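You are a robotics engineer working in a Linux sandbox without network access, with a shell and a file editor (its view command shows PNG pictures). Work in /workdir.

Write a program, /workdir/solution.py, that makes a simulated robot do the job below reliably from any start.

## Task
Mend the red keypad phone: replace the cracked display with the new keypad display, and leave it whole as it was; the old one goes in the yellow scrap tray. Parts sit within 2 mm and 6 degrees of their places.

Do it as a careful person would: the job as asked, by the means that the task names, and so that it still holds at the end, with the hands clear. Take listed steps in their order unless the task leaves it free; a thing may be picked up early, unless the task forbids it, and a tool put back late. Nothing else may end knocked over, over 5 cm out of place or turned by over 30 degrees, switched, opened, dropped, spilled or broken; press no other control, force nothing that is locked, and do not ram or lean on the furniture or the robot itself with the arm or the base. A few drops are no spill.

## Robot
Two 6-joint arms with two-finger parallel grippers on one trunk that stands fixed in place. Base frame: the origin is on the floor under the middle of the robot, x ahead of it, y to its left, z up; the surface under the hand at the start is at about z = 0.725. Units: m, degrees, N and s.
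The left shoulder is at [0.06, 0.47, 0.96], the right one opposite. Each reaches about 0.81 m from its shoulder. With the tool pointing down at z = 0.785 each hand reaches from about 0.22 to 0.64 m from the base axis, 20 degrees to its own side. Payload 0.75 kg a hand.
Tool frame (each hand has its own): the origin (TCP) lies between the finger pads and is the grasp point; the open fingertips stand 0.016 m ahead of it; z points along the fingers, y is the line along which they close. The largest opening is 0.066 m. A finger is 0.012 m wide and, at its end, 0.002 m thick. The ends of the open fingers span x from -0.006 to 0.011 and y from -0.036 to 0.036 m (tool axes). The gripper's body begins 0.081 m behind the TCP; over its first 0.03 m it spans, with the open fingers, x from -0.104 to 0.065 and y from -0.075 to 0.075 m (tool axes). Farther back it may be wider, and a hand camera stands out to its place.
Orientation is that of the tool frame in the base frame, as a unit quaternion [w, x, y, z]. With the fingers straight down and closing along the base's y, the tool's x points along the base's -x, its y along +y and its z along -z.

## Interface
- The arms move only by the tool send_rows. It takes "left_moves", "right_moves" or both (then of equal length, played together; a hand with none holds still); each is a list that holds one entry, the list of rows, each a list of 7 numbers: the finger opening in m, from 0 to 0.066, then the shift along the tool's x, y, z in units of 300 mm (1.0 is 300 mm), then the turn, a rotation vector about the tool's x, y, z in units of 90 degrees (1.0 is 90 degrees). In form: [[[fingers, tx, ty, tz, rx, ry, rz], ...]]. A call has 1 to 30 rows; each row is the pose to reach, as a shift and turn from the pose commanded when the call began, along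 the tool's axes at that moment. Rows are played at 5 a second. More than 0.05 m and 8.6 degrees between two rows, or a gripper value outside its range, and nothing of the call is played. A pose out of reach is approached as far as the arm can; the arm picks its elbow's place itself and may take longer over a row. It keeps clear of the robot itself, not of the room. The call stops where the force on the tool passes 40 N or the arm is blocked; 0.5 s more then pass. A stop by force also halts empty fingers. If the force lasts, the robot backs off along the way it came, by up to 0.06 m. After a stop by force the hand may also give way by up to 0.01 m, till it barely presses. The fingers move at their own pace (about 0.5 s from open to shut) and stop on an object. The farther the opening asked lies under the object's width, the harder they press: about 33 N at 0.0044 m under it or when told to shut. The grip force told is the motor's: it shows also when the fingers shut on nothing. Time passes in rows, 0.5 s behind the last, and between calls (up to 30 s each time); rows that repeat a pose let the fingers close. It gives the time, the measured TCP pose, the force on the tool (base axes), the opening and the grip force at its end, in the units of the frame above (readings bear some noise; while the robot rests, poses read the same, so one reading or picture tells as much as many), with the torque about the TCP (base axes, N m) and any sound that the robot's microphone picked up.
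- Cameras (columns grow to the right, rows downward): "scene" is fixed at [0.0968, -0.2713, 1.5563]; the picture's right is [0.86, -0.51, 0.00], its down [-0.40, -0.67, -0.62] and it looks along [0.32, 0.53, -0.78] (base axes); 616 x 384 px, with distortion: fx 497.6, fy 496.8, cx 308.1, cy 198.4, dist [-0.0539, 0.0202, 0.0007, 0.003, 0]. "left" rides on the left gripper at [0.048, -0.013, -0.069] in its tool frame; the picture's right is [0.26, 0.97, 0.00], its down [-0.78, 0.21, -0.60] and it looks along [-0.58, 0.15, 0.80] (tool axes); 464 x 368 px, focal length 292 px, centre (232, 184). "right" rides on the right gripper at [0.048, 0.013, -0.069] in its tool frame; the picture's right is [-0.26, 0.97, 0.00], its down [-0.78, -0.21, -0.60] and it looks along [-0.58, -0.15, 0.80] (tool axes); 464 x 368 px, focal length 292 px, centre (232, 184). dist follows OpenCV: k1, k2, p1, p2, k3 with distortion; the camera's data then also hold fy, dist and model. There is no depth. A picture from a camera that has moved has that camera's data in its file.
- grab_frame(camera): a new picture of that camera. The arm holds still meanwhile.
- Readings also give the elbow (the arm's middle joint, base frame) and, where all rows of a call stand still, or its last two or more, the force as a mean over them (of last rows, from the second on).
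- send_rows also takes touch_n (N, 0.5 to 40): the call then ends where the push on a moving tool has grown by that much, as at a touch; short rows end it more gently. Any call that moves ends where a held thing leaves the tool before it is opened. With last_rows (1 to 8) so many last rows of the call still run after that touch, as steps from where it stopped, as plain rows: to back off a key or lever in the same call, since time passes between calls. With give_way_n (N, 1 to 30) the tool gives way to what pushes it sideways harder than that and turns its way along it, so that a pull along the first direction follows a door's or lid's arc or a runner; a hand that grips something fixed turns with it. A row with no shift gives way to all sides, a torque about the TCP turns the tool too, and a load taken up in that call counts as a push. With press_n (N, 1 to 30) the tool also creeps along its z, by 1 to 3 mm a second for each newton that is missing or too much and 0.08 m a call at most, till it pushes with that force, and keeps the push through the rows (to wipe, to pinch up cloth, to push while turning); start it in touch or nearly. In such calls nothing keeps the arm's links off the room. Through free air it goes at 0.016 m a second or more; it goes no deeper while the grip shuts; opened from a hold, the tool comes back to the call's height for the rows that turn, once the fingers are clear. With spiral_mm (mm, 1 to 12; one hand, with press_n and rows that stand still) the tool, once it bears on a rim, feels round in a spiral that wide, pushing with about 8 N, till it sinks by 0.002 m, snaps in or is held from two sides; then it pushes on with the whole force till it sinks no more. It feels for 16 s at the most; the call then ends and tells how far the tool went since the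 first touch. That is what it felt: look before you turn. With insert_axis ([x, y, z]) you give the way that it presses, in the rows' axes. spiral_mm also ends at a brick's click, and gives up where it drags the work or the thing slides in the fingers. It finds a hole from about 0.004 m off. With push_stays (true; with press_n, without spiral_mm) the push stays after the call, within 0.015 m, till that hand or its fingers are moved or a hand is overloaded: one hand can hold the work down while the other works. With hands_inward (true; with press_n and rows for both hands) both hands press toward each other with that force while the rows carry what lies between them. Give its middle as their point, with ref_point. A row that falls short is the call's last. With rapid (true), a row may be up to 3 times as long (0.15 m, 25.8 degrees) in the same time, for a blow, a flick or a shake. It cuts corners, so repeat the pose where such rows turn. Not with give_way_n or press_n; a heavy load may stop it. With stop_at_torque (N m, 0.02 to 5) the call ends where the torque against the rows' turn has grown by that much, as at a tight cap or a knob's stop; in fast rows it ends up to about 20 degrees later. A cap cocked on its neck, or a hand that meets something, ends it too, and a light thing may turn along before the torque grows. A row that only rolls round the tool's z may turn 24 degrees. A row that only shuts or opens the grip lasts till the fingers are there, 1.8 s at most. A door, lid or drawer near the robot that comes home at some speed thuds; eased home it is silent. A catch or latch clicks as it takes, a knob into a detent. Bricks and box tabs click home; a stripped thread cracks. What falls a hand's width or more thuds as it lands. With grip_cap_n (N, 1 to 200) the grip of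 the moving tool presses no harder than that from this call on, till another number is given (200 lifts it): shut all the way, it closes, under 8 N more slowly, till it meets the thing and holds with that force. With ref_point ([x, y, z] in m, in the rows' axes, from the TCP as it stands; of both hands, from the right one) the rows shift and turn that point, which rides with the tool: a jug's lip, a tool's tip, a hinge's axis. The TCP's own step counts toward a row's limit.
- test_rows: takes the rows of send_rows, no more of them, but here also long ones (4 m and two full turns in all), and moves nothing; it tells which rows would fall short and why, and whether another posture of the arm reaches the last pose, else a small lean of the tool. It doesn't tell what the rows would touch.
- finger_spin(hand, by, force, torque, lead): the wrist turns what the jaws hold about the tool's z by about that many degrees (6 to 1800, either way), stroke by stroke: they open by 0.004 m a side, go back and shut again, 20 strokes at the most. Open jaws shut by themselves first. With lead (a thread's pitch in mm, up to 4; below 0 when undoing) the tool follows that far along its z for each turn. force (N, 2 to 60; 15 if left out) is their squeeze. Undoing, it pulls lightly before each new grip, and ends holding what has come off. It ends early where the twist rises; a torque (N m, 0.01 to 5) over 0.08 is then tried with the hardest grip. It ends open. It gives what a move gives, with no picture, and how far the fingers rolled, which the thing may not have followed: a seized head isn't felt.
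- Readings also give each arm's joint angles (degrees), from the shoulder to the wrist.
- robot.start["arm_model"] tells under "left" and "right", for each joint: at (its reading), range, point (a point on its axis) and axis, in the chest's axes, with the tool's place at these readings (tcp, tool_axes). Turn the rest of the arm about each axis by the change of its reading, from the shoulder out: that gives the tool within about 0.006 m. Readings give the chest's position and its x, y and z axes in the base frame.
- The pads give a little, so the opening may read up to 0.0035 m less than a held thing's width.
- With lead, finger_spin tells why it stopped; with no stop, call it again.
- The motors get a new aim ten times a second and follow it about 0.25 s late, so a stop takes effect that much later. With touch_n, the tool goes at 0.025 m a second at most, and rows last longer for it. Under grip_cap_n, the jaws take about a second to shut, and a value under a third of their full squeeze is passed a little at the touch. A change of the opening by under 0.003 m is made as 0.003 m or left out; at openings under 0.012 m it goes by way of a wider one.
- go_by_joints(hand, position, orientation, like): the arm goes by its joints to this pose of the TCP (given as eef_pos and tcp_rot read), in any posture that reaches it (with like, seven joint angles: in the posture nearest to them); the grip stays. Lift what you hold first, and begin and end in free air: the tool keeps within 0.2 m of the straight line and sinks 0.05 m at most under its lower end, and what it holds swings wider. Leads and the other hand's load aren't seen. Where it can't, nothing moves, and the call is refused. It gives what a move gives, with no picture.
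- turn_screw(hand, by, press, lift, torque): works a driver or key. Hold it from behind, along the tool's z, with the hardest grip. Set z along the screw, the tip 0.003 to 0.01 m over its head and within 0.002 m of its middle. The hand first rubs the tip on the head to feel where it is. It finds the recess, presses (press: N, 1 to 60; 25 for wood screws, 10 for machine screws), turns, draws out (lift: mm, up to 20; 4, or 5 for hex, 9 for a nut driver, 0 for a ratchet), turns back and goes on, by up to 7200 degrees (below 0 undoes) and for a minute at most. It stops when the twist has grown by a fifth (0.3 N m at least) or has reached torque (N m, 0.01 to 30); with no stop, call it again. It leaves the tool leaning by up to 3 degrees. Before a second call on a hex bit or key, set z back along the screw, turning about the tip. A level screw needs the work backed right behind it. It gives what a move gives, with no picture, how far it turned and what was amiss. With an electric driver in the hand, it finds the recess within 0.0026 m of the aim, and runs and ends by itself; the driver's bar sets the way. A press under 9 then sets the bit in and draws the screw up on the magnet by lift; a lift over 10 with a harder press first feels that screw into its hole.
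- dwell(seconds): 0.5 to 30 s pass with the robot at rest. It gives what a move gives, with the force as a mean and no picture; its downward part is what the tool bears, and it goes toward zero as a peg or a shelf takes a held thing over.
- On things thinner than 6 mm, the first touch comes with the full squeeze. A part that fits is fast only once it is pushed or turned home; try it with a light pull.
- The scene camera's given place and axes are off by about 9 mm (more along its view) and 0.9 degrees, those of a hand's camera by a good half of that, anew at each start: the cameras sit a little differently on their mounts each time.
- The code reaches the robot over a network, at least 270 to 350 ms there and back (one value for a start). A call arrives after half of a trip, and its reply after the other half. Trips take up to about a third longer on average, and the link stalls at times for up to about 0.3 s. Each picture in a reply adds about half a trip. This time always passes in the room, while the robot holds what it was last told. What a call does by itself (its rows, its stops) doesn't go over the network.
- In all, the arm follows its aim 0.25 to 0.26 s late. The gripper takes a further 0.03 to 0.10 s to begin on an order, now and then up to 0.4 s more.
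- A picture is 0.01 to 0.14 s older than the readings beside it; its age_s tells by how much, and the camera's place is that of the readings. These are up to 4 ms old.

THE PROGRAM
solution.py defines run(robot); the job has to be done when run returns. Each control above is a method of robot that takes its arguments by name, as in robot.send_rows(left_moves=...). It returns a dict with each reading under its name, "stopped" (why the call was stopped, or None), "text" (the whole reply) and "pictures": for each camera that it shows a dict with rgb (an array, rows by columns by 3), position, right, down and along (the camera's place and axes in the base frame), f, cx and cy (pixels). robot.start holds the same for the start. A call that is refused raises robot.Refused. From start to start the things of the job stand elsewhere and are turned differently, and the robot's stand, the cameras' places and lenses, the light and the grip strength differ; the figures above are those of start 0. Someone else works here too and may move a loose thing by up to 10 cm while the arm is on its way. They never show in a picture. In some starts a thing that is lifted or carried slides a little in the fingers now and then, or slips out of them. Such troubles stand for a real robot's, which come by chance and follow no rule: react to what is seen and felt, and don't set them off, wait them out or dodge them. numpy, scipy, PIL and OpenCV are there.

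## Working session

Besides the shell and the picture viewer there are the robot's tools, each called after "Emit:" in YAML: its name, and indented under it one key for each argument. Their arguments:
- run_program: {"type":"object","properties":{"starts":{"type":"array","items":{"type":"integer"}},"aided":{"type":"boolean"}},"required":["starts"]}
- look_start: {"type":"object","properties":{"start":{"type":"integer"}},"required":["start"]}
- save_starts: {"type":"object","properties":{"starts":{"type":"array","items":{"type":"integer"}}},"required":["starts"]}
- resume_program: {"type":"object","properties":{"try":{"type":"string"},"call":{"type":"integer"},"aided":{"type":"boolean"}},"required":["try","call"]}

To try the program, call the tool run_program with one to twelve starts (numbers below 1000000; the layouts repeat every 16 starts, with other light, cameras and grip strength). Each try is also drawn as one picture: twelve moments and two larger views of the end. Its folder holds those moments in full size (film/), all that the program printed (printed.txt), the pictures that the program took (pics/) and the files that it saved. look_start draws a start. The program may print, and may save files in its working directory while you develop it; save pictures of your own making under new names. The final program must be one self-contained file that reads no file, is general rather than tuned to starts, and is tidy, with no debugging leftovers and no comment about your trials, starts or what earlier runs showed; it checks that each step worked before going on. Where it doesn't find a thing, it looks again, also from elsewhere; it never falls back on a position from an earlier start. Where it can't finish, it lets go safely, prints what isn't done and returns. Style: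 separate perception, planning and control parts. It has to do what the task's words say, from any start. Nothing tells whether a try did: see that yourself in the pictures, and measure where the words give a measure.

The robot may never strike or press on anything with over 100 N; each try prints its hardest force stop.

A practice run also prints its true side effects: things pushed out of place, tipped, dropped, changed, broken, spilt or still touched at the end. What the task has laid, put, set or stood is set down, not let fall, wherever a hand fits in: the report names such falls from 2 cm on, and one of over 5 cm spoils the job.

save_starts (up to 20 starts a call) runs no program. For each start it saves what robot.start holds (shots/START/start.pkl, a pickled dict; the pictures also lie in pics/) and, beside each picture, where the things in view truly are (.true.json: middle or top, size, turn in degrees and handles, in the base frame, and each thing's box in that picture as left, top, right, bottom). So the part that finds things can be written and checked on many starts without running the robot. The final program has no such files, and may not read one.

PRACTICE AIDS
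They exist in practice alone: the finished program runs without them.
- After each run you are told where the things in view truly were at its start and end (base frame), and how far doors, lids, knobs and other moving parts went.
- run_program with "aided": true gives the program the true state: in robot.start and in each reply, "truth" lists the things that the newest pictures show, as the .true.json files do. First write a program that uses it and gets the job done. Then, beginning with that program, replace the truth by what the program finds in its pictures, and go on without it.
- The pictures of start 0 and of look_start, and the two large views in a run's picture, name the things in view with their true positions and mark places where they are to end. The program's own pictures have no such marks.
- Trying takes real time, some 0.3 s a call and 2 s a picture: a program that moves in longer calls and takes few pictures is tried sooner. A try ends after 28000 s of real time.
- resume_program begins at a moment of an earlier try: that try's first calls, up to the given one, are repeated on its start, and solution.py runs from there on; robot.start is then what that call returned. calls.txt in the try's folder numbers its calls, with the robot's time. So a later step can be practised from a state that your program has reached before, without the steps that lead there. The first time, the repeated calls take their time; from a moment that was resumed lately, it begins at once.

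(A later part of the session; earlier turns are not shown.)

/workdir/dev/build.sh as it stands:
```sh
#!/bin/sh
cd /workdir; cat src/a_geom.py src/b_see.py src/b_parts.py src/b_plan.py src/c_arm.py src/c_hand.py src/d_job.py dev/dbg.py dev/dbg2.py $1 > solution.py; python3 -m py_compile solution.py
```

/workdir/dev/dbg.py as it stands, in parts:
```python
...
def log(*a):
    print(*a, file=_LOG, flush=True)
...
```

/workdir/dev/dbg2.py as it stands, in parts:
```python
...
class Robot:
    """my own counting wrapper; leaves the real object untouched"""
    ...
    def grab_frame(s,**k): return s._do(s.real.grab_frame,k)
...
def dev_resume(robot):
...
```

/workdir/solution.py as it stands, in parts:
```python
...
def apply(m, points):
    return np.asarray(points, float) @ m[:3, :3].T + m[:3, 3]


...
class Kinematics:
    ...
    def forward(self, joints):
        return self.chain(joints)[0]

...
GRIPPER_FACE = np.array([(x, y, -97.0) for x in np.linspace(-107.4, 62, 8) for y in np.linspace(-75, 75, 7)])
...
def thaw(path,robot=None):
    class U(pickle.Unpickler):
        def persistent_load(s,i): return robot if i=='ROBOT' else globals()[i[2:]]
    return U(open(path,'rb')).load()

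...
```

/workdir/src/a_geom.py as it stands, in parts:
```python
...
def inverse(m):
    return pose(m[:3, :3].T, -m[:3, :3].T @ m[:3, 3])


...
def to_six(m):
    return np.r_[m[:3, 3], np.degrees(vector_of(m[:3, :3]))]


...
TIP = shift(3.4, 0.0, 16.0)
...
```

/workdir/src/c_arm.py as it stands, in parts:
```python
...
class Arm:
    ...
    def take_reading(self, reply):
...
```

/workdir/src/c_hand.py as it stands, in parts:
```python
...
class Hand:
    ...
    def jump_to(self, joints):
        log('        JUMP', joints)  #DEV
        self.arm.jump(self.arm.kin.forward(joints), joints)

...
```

```bash
cd /workdir; cat > tmp/j3.py <<'E'
import os,json,glob,sys; os.chdir('/workdir/tmp'); open('log.txt','w').close()
exec(open('/workdir/solution.py').read())
J,*_=thaw('/workdir/runs/077_start55/s8.state')
h=J.hands[0]; q0=h.arm.joints; q1=np.array([42.2,41.08,106.55,-41.53,-81.76,-38.31]); k=h.arm.kin
print(q0)
a,b=k.forward(q0)[:3,3],k.forward(q1)[:3,3]
for u in np.linspace(0,1,11):
    m=k.forward(q0+(q1-q0)*u); p=m[:3,3]; t=np.clip((p-a)@(b-a)/((b-a)@(b-a)),0,1)
    print('%.1f'%u,p,'off %.0f'%np.linalg.norm(p-a-t*(b-a)),'wrist',apply(m,k.wrist),'body',apply(m,GRIPPER_FACE).min(0))
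E
python3 tmp/j3.py
```

```text
[  46.85   28.75   94.86    6.41   45.11 -139.92]
0.0 [385.32 101.39 817.76] off 0 wrist [ 365.26  144.33 1028.25] body [266.89  44.88 888.67]
0.1 [421.95  89.15 813.75] off 39 wrist [ 366.4   148.4  1013.64] body [290.55  31.62 858.43]
0.2 [452.31  74.72 817.04] off 71 wrist [367.14 152.84 999.24] body [308.22  15.02 834.78]
0.3 [474.57  58.25 826.3 ] off 95 wrist [367.47 157.63 985.06] body [324.49   2.3  819.59]
0.4 [487.47  40.46 840.08] off 109 wrist [367.38 162.76 971.12] body [335.78  -5.18 813.65]
0.5 [490.33  22.57 856.93] off 114 wrist [366.89 168.21 957.45] body [339.17  -5.8  816.71]
0.6 [483.16   6.23 875.57] off 109 wrist [365.99 173.96 944.06] body [333.03   1.87 827.66]
0.7 [466.7   -6.69 894.97] off 93 wrist [364.69 179.99 930.96] body [317.44  18.57 832.85]
0.8 [442.34 -14.32 914.38] off 69 wrist [362.98 186.28 918.17] body [294.34  34.19 828.88]
0.9 [412.1  -14.96 933.3 ] off 38 wrist [360.89 192.81 905.72] body [267.3   46.09 828.67]
1.0 [378.47  -7.32 951.45] off 0 wrist [358.4  199.57 893.6 ] body [240.97  60.52 832.43]
```

```bash
cd /workdir; cat > tmp/m_x.py <<'E'
RESUME='/workdir/runs/077_start55/s8.state'
def run(robot):
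    robot=Robot(robot); J=dev_resume(robot); h=J.hands[0]; h.arm.take_reading(robot.start)
    q0=h.arm.joints; log('q0',q0,h.arm.opening)
    for q1 in ([42.2,41.08,106.55,-41.53,-81.76,-38.31],):
        q1=np.array(q1)
        for u in np.linspace(0,1,9)[1:]:
            try: h.jump_to(q0+(q1-q0)*u); log('  ok',h.arm.joints,h.arm.opening)
            except Trouble as t:
                log('  ',t)
                six=to_six(TIP@inverse(h.arm.command)@h.arm.kin.forward(q0+(q1-q0)*u)@inverse(TIP))
                r=robot.real.test_rows(left_moves=[[[0,*(six[:3]/300).tolist(),*(six[3:]/90).tolist()]]]); log('   test',r['text'][:400])
    for c in ('left','scene'): cv2.imwrite(c+'.png',robot.grab_frame(camera=c)['pictures'][c]['rgb'][:,:,::-1])
E
dev/build.sh tmp/m_x.py; sed -n '34,38p' runs/077_start55/calls.txt; sed -n '178,184p' runs/077_start55/calls.txt;  head -3 runs/077_start55/calls.txt
```

```text
34 50.8 s send_rows
35 52.0 s send_rows
36 53.7 s send_rows
37 55.7 s send_rows
38 56.1 s grab_frame
178 260.4 s send_rows
179 261.9 s send_rows
180 264.1 s send_rows
181 264.5 s grab_frame
182 268.1 s send_rows
183 270.2 s send_rows
184 272.2 s send_rows
1 2.4 s go_by_joints
2 5.3 s go_by_joints
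3 7.0 s send_rows
```

Emit:
resume_program:
  try: "077_start55"
  call: 182

```text
start 55: the program ran to its end; ended at 280 s after 10 calls; force stops 0; side effects: kp display is still touched; picture: runs/078_start55/film.png
truly, at the start (base frame, m): new keypad display middle [0.367, 0.075, 0.738], turned -90.0 degrees; grey keypad middle [0.342, 0.17, 0.763], turned -90.0 degrees; keypad phone body middle [0.37, 0.17, 0.753], turned -90.0 degrees; steel display bezel middle [0.391, 0.17, 0.76], turned -90.0 degrees; red front cover middle [0.37, 0.17, 0.76], turned -90.0 degrees; cracked display middle [0.391, 0.17, 0.758], turned -90.0 degrees; scrap top [0.37, -0.01, 0.733], turned -90.0 degrees; yellow scrap tray middle [0.37, -0.01, 0.74], turned -90.0 degrees; phone vice middle [0.37, 0.17, 0.742], turned -90.0 degrees; green repair mat middle [0.37, 0.17, 0.73], turned -90.0 degrees; charger switch middle [0.525, -0.15, 0.747], turned to -12.0 degrees (shut -12.0, open 12.0); spare battery middle [0.55, 0.265, 0.727], turned -84.0 degrees; red screwdriver middle [0.57, 0.013, 0.732], turned -86.0 degrees; battery charger middle [0.57, -0.12, 0.737], turned -90.0 degrees
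truly, at the end (base frame, m): new keypad display middle [0.365, -0.012, 0.945], turned -154.0 degrees; white key board middle [0.371, 0.245, 0.732], turned -91.0 degrees; grey keypad middle [0.372, 0.245, 0.737], turned -90.0 degrees; keypad phone body middle [0.37, 0.17, 0.753], turned -90.0 degrees; steel display bezel middle [0.366, 0.374, 0.731], turned -90.0 degrees; red front cover middle [0.369, 0.312, 0.733], turned -90.0 degrees; cracked display middle [0.371, -0.012, 0.735], turned -138.0 degrees; scrap top [0.37, -0.01, 0.733], turned -90.0 degrees; yellow scrap tray middle [0.37, -0.01, 0.74], turned -90.0 degrees; phone vice middle [0.37, 0.17, 0.742], turned -90.0 degrees; green repair mat middle [0.37, 0.17, 0.73], turned -90.0 degrees; red screwdriver middle [0.57, 0.013, 0.732], turned -86.0 degrees; charger switch middle [0.525, -0.15, 0.747], turned to -12.0 degrees (shut -12.0, open 12.0); spare battery middle [0.574, 0.095, 0.727], turned -88.0 degrees; battery charger middle [0.57, -0.12, 0.737], turned -90.0 degrees; heat knob middle [0.563, -0.457, 0.761], turned to 0.0 degrees (shut 0.0, open 120.0)
truly, parts that move: charger switch turns from -12 (shut) to 12 (open) degrees: -12 at the start, -12 to -12 on the way, -12 at the end; heat knob turns from 0 (shut) to 120 (open) degrees: 0 at the start, 0 to 0 on the way, 0 at the end; stand rest turns from -15 (shut) to 30 (open) degrees: 0 at the start, 0 to 0 on the way, 0 at the end
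```

```bash
cd /workdir; cat runs/078_start55/log.txt | cut -c1-460
```

```text
q0 [  46.92   28.69   94.96    6.29   44.99 -139.79] 34.8
        JUMP [  46.33   30.24   96.4     0.32   29.14 -127.1 ]
  ok [  46.62   30.76   96.39    0.41   29.64 -127.3 ] 34.8
        JUMP [  45.74   31.79   97.85   -5.66   13.3  -114.42]
  ok [  46.04   32.27   97.84   -5.67   13.95 -114.69] 34.8
        JUMP [  45.15   33.33   99.3   -11.64   -2.54 -101.73]
  ok [  45.55   33.78   99.41   -6.37   -2.21 -107.23] 34.8
        JUMP [ 44.56  34.88 100.75 -17.62 -18.39 -89.05]
  ok [ 44.95  35.25 100.92 -16.56 -17.72 -90.33] 34.8
        JUMP [ 43.97  36.43 102.2  -23.6  -34.23 -76.36]
  ok [ 44.37  36.82 102.34 -23.56 -33.35 -76.54] 34.8
        JUMP [ 43.38  37.98 103.65 -29.57 -50.07 -63.68]
  ok [ 43.79  38.51 103.68 -29.13 -49.48 -64.42] 34.8
        JUMP [ 42.79  39.53 105.1  -35.55 -65.92 -50.99]
  ok [ 43.16  40.13 105.19 -35.38 -65.71 -51.7 ] 35.1
        JUMP [ 42.2   41.08 106.55 -41.53 -81.76 -38.31]
  ok [ 42.58  41.61 106.57 -41.35 -81.27 -38.77] 35.1
```

```bash
cd /workdir; wc -l src/*.py
```

```text
  185 src/a_geom.py
  251 src/b_parts.py
  325 src/b_plan.py
  286 src/b_see.py
  136 src/c_arm.py
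  377 src/c_hand.py
  330 src/d_job.py
 1890 total
```

```bash
cd /workdir; cat src/c_hand.py
```

```text
TABLE_HEIGHT = 727.0
TRAVEL_HEIGHT = 45.0
HOVER = 16.0
GRIP_TOLERANCE = np.array([1.5, 1.2, 0.4, 0.6, 1.0, 0.7])
RETIRED_POSTURE = np.array([20.0, 0.0, 100.0, 0.0, 80.0, 20.0])
FIRST_TOUCH, SQUEEZE = 5.0, 25.0
RESTING = (4, 4, 3, 1.5, 1.5, 4)
IN_FINGERS = np.array([3, 1.5, 3, 3, 6, 1.5])


class Hand:
    """An arm with its camera: looks at things and handles them, in the bench's frame."""

    def __init__(self, robot, name, places):
        self.robot, self.name, self.places = robot, name, places
        self.arm = Arm(robot, name)
        self.mount = inverse(View(robot.start["pictures"][name]).camera) @ self.arm.tip
        self.bearings = None
        self.at_work = self.calibrated = False
        self.held = self.pinch = self.grasp = None
        self.trim = 0.0  # how much higher to grip in the phone, as failed grips have shown

    # Looking

    def tip(self):
        return self.bearings.tip(self.arm.joints)

    def camera(self):
        return self.tip() @ inverse(self.mount)

    def snapshot(self):
        return dev_picture(self)  #DEV
        return View(self.robot.grab_frame(camera=self.name)["pictures"][self.name])

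    def picture(self, of=None):
        """A view in which the fingers, and whatever else they hold than the thing looked for, are marked as in the way."""
        view = self.snapshot()
        view.hide_fingers(self.mount, self.arm.opening)
        if self.held and self.held is not of:
            view.hidden |= view.shadow_of(apply(self.mount @ self.grasp, self.held.corners * (1.2, 1, 1)))
        return view

    def calibrate(self):
        """Finds, once, how the camera sits on the hand. Tells whether that is known."""
        if not self.calibrated:
            view = self.snapshot()
            match = find_mount(view, self.mount, self.arm.opening)
            log('   mount', to_six(inverse(self.mount) @ match.pose), '%.2f %d' % (match.share, match.seen), view.spread); dev_save(view)  #DEV
            if match.share > 0.7:
                self.mount, self.calibrated = match.pose, True
        return self.calibrated

    def find_bench(self, first):
        """The pose of the vice, which may be some centimetres from where the bearings put it, or None.

        The `first` time, the closed phone tells which way round it stands.
        """
        view, model = self.picture(), phone_edges if first else vice_edges
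        expected = inverse(self.camera())
        starts = [expected] + [m for m, _ in view.sweep(model, expected, 110, 2.0)]
        starts = [m @ turn(z=yaw) for m in starts for yaw in (0, 180)
                  if first or (inverse(expected) @ m @ turn(z=yaw))[0, 0] > 0]
        matches = [view.fit(model, m, (20, 20, 20, 5, 5, 5), (16, 10, 6, 4, 3, 3)) for m in starts]
        match = max(matches, key=lambda m: m.seen * m.share)
        log('   bench', to_six(inverse(expected) @ match.pose), '%.2f %d' % (match.share, match.seen), sorted(int(m.seen * m.share) for m in matches)); view.fit(model, match.pose, (1,) * 6, (3,)); view.fits = view.fits[-1:]; dev_save(view)  #DEV
        return self.camera() @ match.pose if match.good(0.7 if first else 0.6) and match.seen > 120 else None

    def take_bearings(self, tip):
        """Notes that the fingertips are seen to be at `tip`."""
        if not self.bearings.sightings:
            bench = level(self.arm.tip @ inverse(tip))
            self.bearings = Bearings(self.arm.kin, shift(z=TABLE_HEIGHT - bench[2, 3]) @ bench)
        self.bearings.add(self.arm.joints, tip)

    def measure(self, thing, guess, sigma, spans):
        """The pose of a thing near `guess`, or None. Over the phone the same picture corrects the bearings."""
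        view = self.picture(thing)
        bench = inverse(self.camera())
        if thing is not TRAY and beside_tray(guess, self.places[TRAY]):
            view.hidden |= view.shadow_of(apply(bench @ self.places[TRAY], TRAY.corners))
        match = find_near(view, thing, bench @ guess, sigma, spans)
        if match is None: dev_save(view); log('   ', view.name, thing.name[:7], 'NOT SEEN')  #DEV
        if match is None:
            return None
        note = '%.2f %d' % (match.share, match.seen)  #DEV
        if (np.abs(self.tip()[:3, 3]) < (70, 40, 100)).all():
            view.hidden |= view.shadow_of(apply(match.pose, thing.corners * (1.1, 1, 1)))
            vice = view.fit(bench_edges, bench, (2, 2, 2, 0.5, 0.5, 0.5))
            if vice.share < 0.8:
                vice = view.fit(bench_edges, bench, (4, 4, 3, 1, 1, 1), start=view.scan(bench_edges, bench, (9, 9, 0), 1.0))
            note += ' / %.2f %d dpred %s' % (vice.share, vice.seen, (inverse(vice.pose) @ self.mount)[:3, 3] - self.tip()[:3, 3])  #DEV
            if vice.share < 0.6 and vice.in_sight > 90:
                dev_save(view); log('    vice', note)  #DEV
                raise Trouble("the vice is not where it was")
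            if vice.good():
                self.take_bearings(inverse(vice.pose) @ self.mount)
        dev_save(view); found = self.camera() @ match.pose  #DEV
        log('   ', view.name, thing.name[:7], 'off' if in_phone(found) else 'at', to_six(inverse(thing.seat) @ found if in_phone(found) else found), note)  #DEV
        return self.camera() @ match.pose

    def see(self, thing, guess, span=5):
        where = self.measure(thing, guess, ASKEW if face_down(guess) else RESTING, (span, span, 0))
        if where is None:
            raise Trouble(f"the {thing.name} is not where it was expected")
        return where

    def see_held(self):
        """Measures anew how the held part sits in the fingers, and returns its pose."""
        self.check_hold()
        axes = np.abs(self.pinch.frame[:3, :3])
        sigma = np.r_[axes @ IN_FINGERS[:3], axes @ IN_FINGERS[3:]]
        where = self.measure(self.held, self.tip() @ self.grasp, sigma, axes @ (7.1, 2.1, 4.1))
        if where is None:
            raise Trouble(f"the {self.held.name} is not seen in the fingers")
        self.grasp = inverse(self.tip()) @ where
        log('        grasp', to_six(inverse(self.grasp) @ turn(x=180)), 'op %.1f' % self.arm.opening, 'F', self.arm.force)  #DEV
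        return where

    def holds(self):
        return bool(self.held) and max(self.pinch.width - self.pinch.tab - 4.5, 1.5) < self.arm.opening < self.pinch.width + 1.5

    def check_hold(self):
        if not self.holds():
            raise Trouble(f"the fingers do not hold the {self.held.name}")

    # Moving

    def move(self, *tips, pace=20.0, free=True):
        self.arm.move([self.bearings.joints_for(tip, self.arm.joints) for tip in tips], pace, free)

    def trace(self, steps):
        """Goes through steps of a fingertip pose and a force to push with."""
        path = [self.bearings.joints_for(tip, self.arm.joints) for tip, _ in steps]
        self.arm.trace(path, [self.bearings.bench[:3, :3] @ force for _, force in steps])

    def lowest(self, tip):
        """The height of the lowest point of the fingers and of what they hold, with the fingertips at `tip`."""
        points = block(-FINGER_HALF, FINGER_HALF, self.arm.opening / 2, 0.0, 0.0)
        if self.held:
            points = np.vstack([points, apply(self.grasp, self.held.corners)])
        return apply(tip, points)[:, 2].min()

    def rise(self, height=TRAVEL_HEIGHT, pace=8.0):
        """Goes straight up till the fingers and what they hold are at a height."""
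        goal = shift(z=height - self.lowest(self.tip())) @ self.tip()
        for _ in range(5):
            if self.lowest(self.tip()) > height - 3:
                return
            self.move(goal, pace=pace)
            log('        rise', gap(self.tip(), goal))  #DEV
        raise Trouble(f"the {self.name} hand does not come up")

    def jump_to(self, joints):
        log('        JUMP', joints)  #DEV
        self.arm.jump(self.arm.kin.forward(joints), joints)

    def jump_over(self, tip):
        self.jump_to(self.bearings.posture_for(shift(z=40) @ tip))

    def travel(self, tip):
        """Goes, clear of all on the mat, to a pose or to over it."""
        goal = shift(z=max(0.0, TRAVEL_HEIGHT - self.lowest(tip))) @ tip
        if abs(self.bearings.posture_for(goal)[5] - self.arm.joints[5]) > 120 or self.arm.joints[4] < WRIST_UP / 5:
            self.rise(TRAVEL_HEIGHT + 40)
            self.jump_over(goal)
        self.rise()
        self.move(goal)
        log('        travel', gap(self.tip(), goal))  #DEV

    def settle(self, tip, tolerance, tries=6):
        """Moves till the fingertips are within `tolerance` (mm and degrees, bench axes) of a pose, or held up."""
        aim, held_up = tip, 0
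        for count in range(tries):
            self.arm.approach(self.bearings.joints_for(aim, self.arm.joints))
            miss = gap(self.tip(), tip)
            log('        settle', count, miss)  #DEV
            held_up = held_up + 1 if miss[2] > 2.5 else 0
            if (np.abs(miss) < tolerance).all() or held_up == 2:
                break
            aim = offset(aim, -np.clip(miss, -1.5, 1.5) / (count + 2))

    def go_and_look(self, tip):
        """Goes to a viewpoint, with the fingers wide open."""
        if not self.at_work:
            self.jump_over(tip)
            self.at_work = True
        self.rise()
        self.arm.fingers = WIDE_OPEN
        self.travel(tip)

    def retire(self, ahead=340.0, aside=0.8):
        """Goes up and aside, out of the other arm's way."""
        kin = self.arm.kin
        if self.at_work:
            self.rise(110.0, pace=20.0)
        tip = shift(ahead, aside * kin.shoulder[1], kin.shoulder[2] + 20) @ turn(y=180)
        self.arm.jump(tip, kin.joints_for(tip, RETIRED_POSTURE))
        self.at_work = False

    # Handling

    def hover(self, part, where, grip):
        """Brings the open fingers over a part that lies near `where`; returns its pose, at once if it lies much otherwise."""
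        self.rise()
        self.arm.fingers = grip.opening
        self.travel(grip.on(where, HOVER))
        expected, where = where, self.see(part, where, 20)
        off = np.abs(gap(self.tip(), grip.on(where, HOVER)))
        if (off[:3].max() > 6 or off[3:].max() > 4) and alike(where, expected):
            self.move(grip.on(where, HOVER), pace=10.0)
            where = self.see(part, where, 20)
        return where

    def close_in(self, part, where, grip):
        """Brings the open fingers down round a part; returns its pose."""
        self.settle(grip.on(where, part.size[2] + 2), (2, 1.8, 2, 1, 1, 1))
        where = self.see(part, where)
        trim, limits, tolerance = self.trim, (6, 3, 3, 3), GRIP_TOLERANCE.copy()
        if not near_seat(part, where):
            trim, limits, tolerance[2] = 0.0, (6, 3), max(tolerance[2], (part.flank - grip.foot - LEAST_BITE) / 3)
        for hopeless in limits:
            self.settle(grip.on(where, trim), GRIP_TOLERANCE, tries=8)
            where = self.see(part, where)
            off = (np.abs(gap(self.tip(), grip.on(where, trim))) / tolerance).max()
            if off < 1.3 or off > hopeless:
                break
        if off > 3:
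            raise Snag(f"the fingers do not get round the {part.name}")
        return where

    def take(self, part, where, grip):
        """Grips the part over which the hand hovers, and lifts it."""
        where = self.close_in(part, where, grip)
        self.held, self.pinch, self.grasp = part, grip.pinch, inverse(self.tip()) @ where
        log('        before', to_six(inverse(self.grasp) @ turn(x=180)))  #DEV
        self.squeeze()
        if not self.holds():
            if near_seat(part, where):
                self.trim = np.clip(self.trim + 0.4 * np.sign(self.arm.opening - grip.pinch.width), -0.8, 1.2)
            raise Snag(f"the fingers shut beside the {part.name}")
        gripped = self.tip()
        self.move(shift(z=13) @ gripped, pace=3.0, free=False)
        log('        lift', gap(self.tip(), gripped), self.arm.force)  #DEV
        if gap(self.tip(), gripped)[2] < 3:
            self.let_go()
            if part.rails and near_seat(part, where) and grip.pinch is part.pinches[0]:
                self.pry(part, where, grip)
            raise Snag(f"the {part.name} does not come off")
        self.rise(self.lowest(gripped) + 13, pace=3.0)
        self.see_held()

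    def take_over(self, part, where, grip):
        """Closes in on the face of a part that the other hand holds up near `where`, and grips it."""
        self.arm.fingers = grip.opening
        for height in (STANDOFF, 25, 12, -1.5, -1.5, -1.5):
            goal = where @ shift(z=height) @ grip.tip
            if height == STANDOFF:
                self.jump_to(self.bearings.posture_for(goal, WRIST_UP))
            self.settle(goal, (1.5, 1.5, 1.5, 1, 1, 1), tries=3)
            where = self.measure(part, where, ASKEW, (28, 28, 0) if height == STANDOFF else (6, 6, 0))
            if where is None:
                raise Trouble(f"the {part.name} is not seen in the other hand")
            log('      over', height, to_six(inverse(where @ shift(z=height) @ grip.tip) @ self.tip()), self.arm.force)  #DEV
            if (np.abs(gap(self.tip(), where @ shift(z=-1.5) @ grip.tip)) < 2.2).all():
                self.held, self.pinch, self.grasp = part, grip.pinch, inverse(self.tip()) @ where
                self.squeeze()
                return self.check_hold()
        raise Trouble(f"the fingers do not get round the {part.name}")

    def stand_back(self):
        """Opens the fingers, draws them back the way they point, and retires."""
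        self.held = None
        self.arm.set_fingers(self.arm.opening + 12)
        self.move(self.tip() @ shift(z=-STANDOFF), pace=8.0)
        self.retire()

    def squeeze(self):
        for force in (FIRST_TOUCH, SQUEEZE):
            self.arm.set_fingers(0, grip_cap_n=force)

    def pry(self, part, where, grip):
        """Loosens a wedged part: pinches one side of it against the far side of the phone's body and rolls that side up."""
        def at(side, roll):
            return (shift(part.seat[0, 3], -side * BODY_HALF, BODY_FLANK - part.foot) @ turn(x=side * roll)
                    @ shift(y=side * (BODY_HALF + part.size[1] / 2) / 2) @ grip.tip)

        side = max((-1, 1), key=lambda side: self.arm.kin.spare_reach(self.bearings.bench @ at(side, 12)))
        self.arm.fingers = WIDE_OPEN
        for height, tolerance in ((12, 2.0), (0, (1.8, 0.8, 0.5, 1, 1, 1))):
            self.see(part, where, 10)
            self.settle(shift(z=height) @ at(side, 6), tolerance)
        self.squeeze()
        try:
            self.move(at(side, 12), pace=1.5, free=False)
        finally:
            self.arm.set_fingers(WIDE_OPEN)

    def let_go(self):
        """Opens the fingers and lifts them off the part; returns where it should lie."""
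        where = self.tip() @ self.grasp
        if self.holds():
            self.arm.relax()
        self.held = None
        self.arm.set_fingers(self.pinch.width + RELEASE)
        self.rise(self.lowest(self.tip()) + HOVER, pace=5.0)
        return where

    def carry(self, place):
        """Brings the held part over a place."""
        self.travel(place @ inverse(self.grasp))
        self.see_held()

    def set_down(self, place):
        """Lowers the held part from over `place` till it rests there, and lets go."""
        tip = place @ inverse(self.grasp)
        self.settle(shift(z=10) @ tip, (2, 1.5, 2, 1, 1, 1), tries=2)
        self.move(shift(z=3) @ tip, pace=4.0, free=False)
        for depth in (1, 3, 5, 7):
            self.move(shift(z=-depth) @ tip, pace=2.0, free=False)
            log('        down', gap(self.tip(), tip), self.arm.force)  #DEV
            if gap(self.tip(), tip)[2] > 1.5 - depth:
                break
        part, where = self.held, self.let_go()
        return shift(z=apply(where, part.corners)[:, 2].min() - part.upright(level(where))[2, 3]) @ level(where)

    def insert(self, flush):
        """Works the held part into its place in the phone, far end first, and lets go.

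        It is set down tilted and short of its place, swept from side to side till that end
        drops between the walls, slid home and laid flat.
        """
        part = self.held
        short, home = -1.6 * part.slide, 0.4 * part.slide
        down, along = np.array([0.0, 0.0, -1.0]), np.array([part.slide, 0.0, 0.0])

        def at(x, y=0.0, z=0.0, pitch=part.tilt, yaw=0.0):
            rise = part.size[0] / 2 * np.sin(np.radians(pitch))
            return part.seat @ shift(x, y, z + rise) @ turn(y=pitch, z=yaw) @ inverse(self.grasp)

        self.travel(at(short, z=part.depth + 8))
        self.see_held()
        for _ in range(4):
            self.move(at(short, z=part.depth + 8), pace=8.0)
            self.see_held()
            self.settle(at(short, z=part.depth + 3), (1.0, 1.0, 1.2, 0.5, 0.7, 0.35))
            self.see_held()
            self.trace([(at(short, z=z), down * 2 * (z < 0.1)) for z in np.linspace(part.depth + 2, 0, 6)]
                       + [(at(short, y), down * 2.5) for y in 1.8 * np.sin(np.arange(1, 13) * np.pi / 6)]
                       + [(at(x), down * 2.5 + along) for x in (short / 2, 0, home, home)])
            heights = corner_heights(part, self.see_held()) - flush
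            log('      tilted', heights)  #DEV
            if heights[2:].max() < 0.6 * part.depth:
                break
        pitches = np.r_[np.linspace(part.tilt, 0, 13)[1:], np.zeros(5)]
        self.trace([(at(home, 0.5 * np.sin(i * np.pi / 2), 0.0, pitch, 0.4 * np.sin(i * np.pi / 3)), down * 4 + along)
                    for i, pitch in enumerate(pitches)])
        log('      flat', corner_heights(part, self.see_held()) - flush)  #DEV
        return self.let_go()

    def press(self, part, where, grip):
        """Pushes a part home with a fingertip on each of its sides. Tells whether it snapped."""
        corner = np.clip(grip.lean / 4, -1, 1) * FINGER_HALF * grip.tip[0, 0]
        touch = level(where) @ shift(corner, 0, part.size[2] - part.foot) @ grip.tip
        self.arm.fingers = 2 * part.rails - FINGER_THICK
        self.move(shift(z=10) @ touch)
        self.settle(shift(z=3.5) @ touch, (1.5, 0.8, 1.5, 0.7, 1.5, 1.5))
        snaps = self.arm.snaps
        self.trace([(shift(z=z) @ touch, np.zeros(3)) for z in (2, 1, 0)])
        for force in (8, 14, 19, 24, 28):
            self.trace([(shift(z=-0.6) @ touch, np.array([0, 0, -force * share])) for share in (0.8, 1, 1)])
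            log('      press', force, self.arm.force, gap(self.tip(), touch))  #DEV
            if self.arm.snaps > snaps:
                break
        self.rise(self.lowest(touch) + HOVER, pace=5.0)
        return self.arm.snaps > snaps
```

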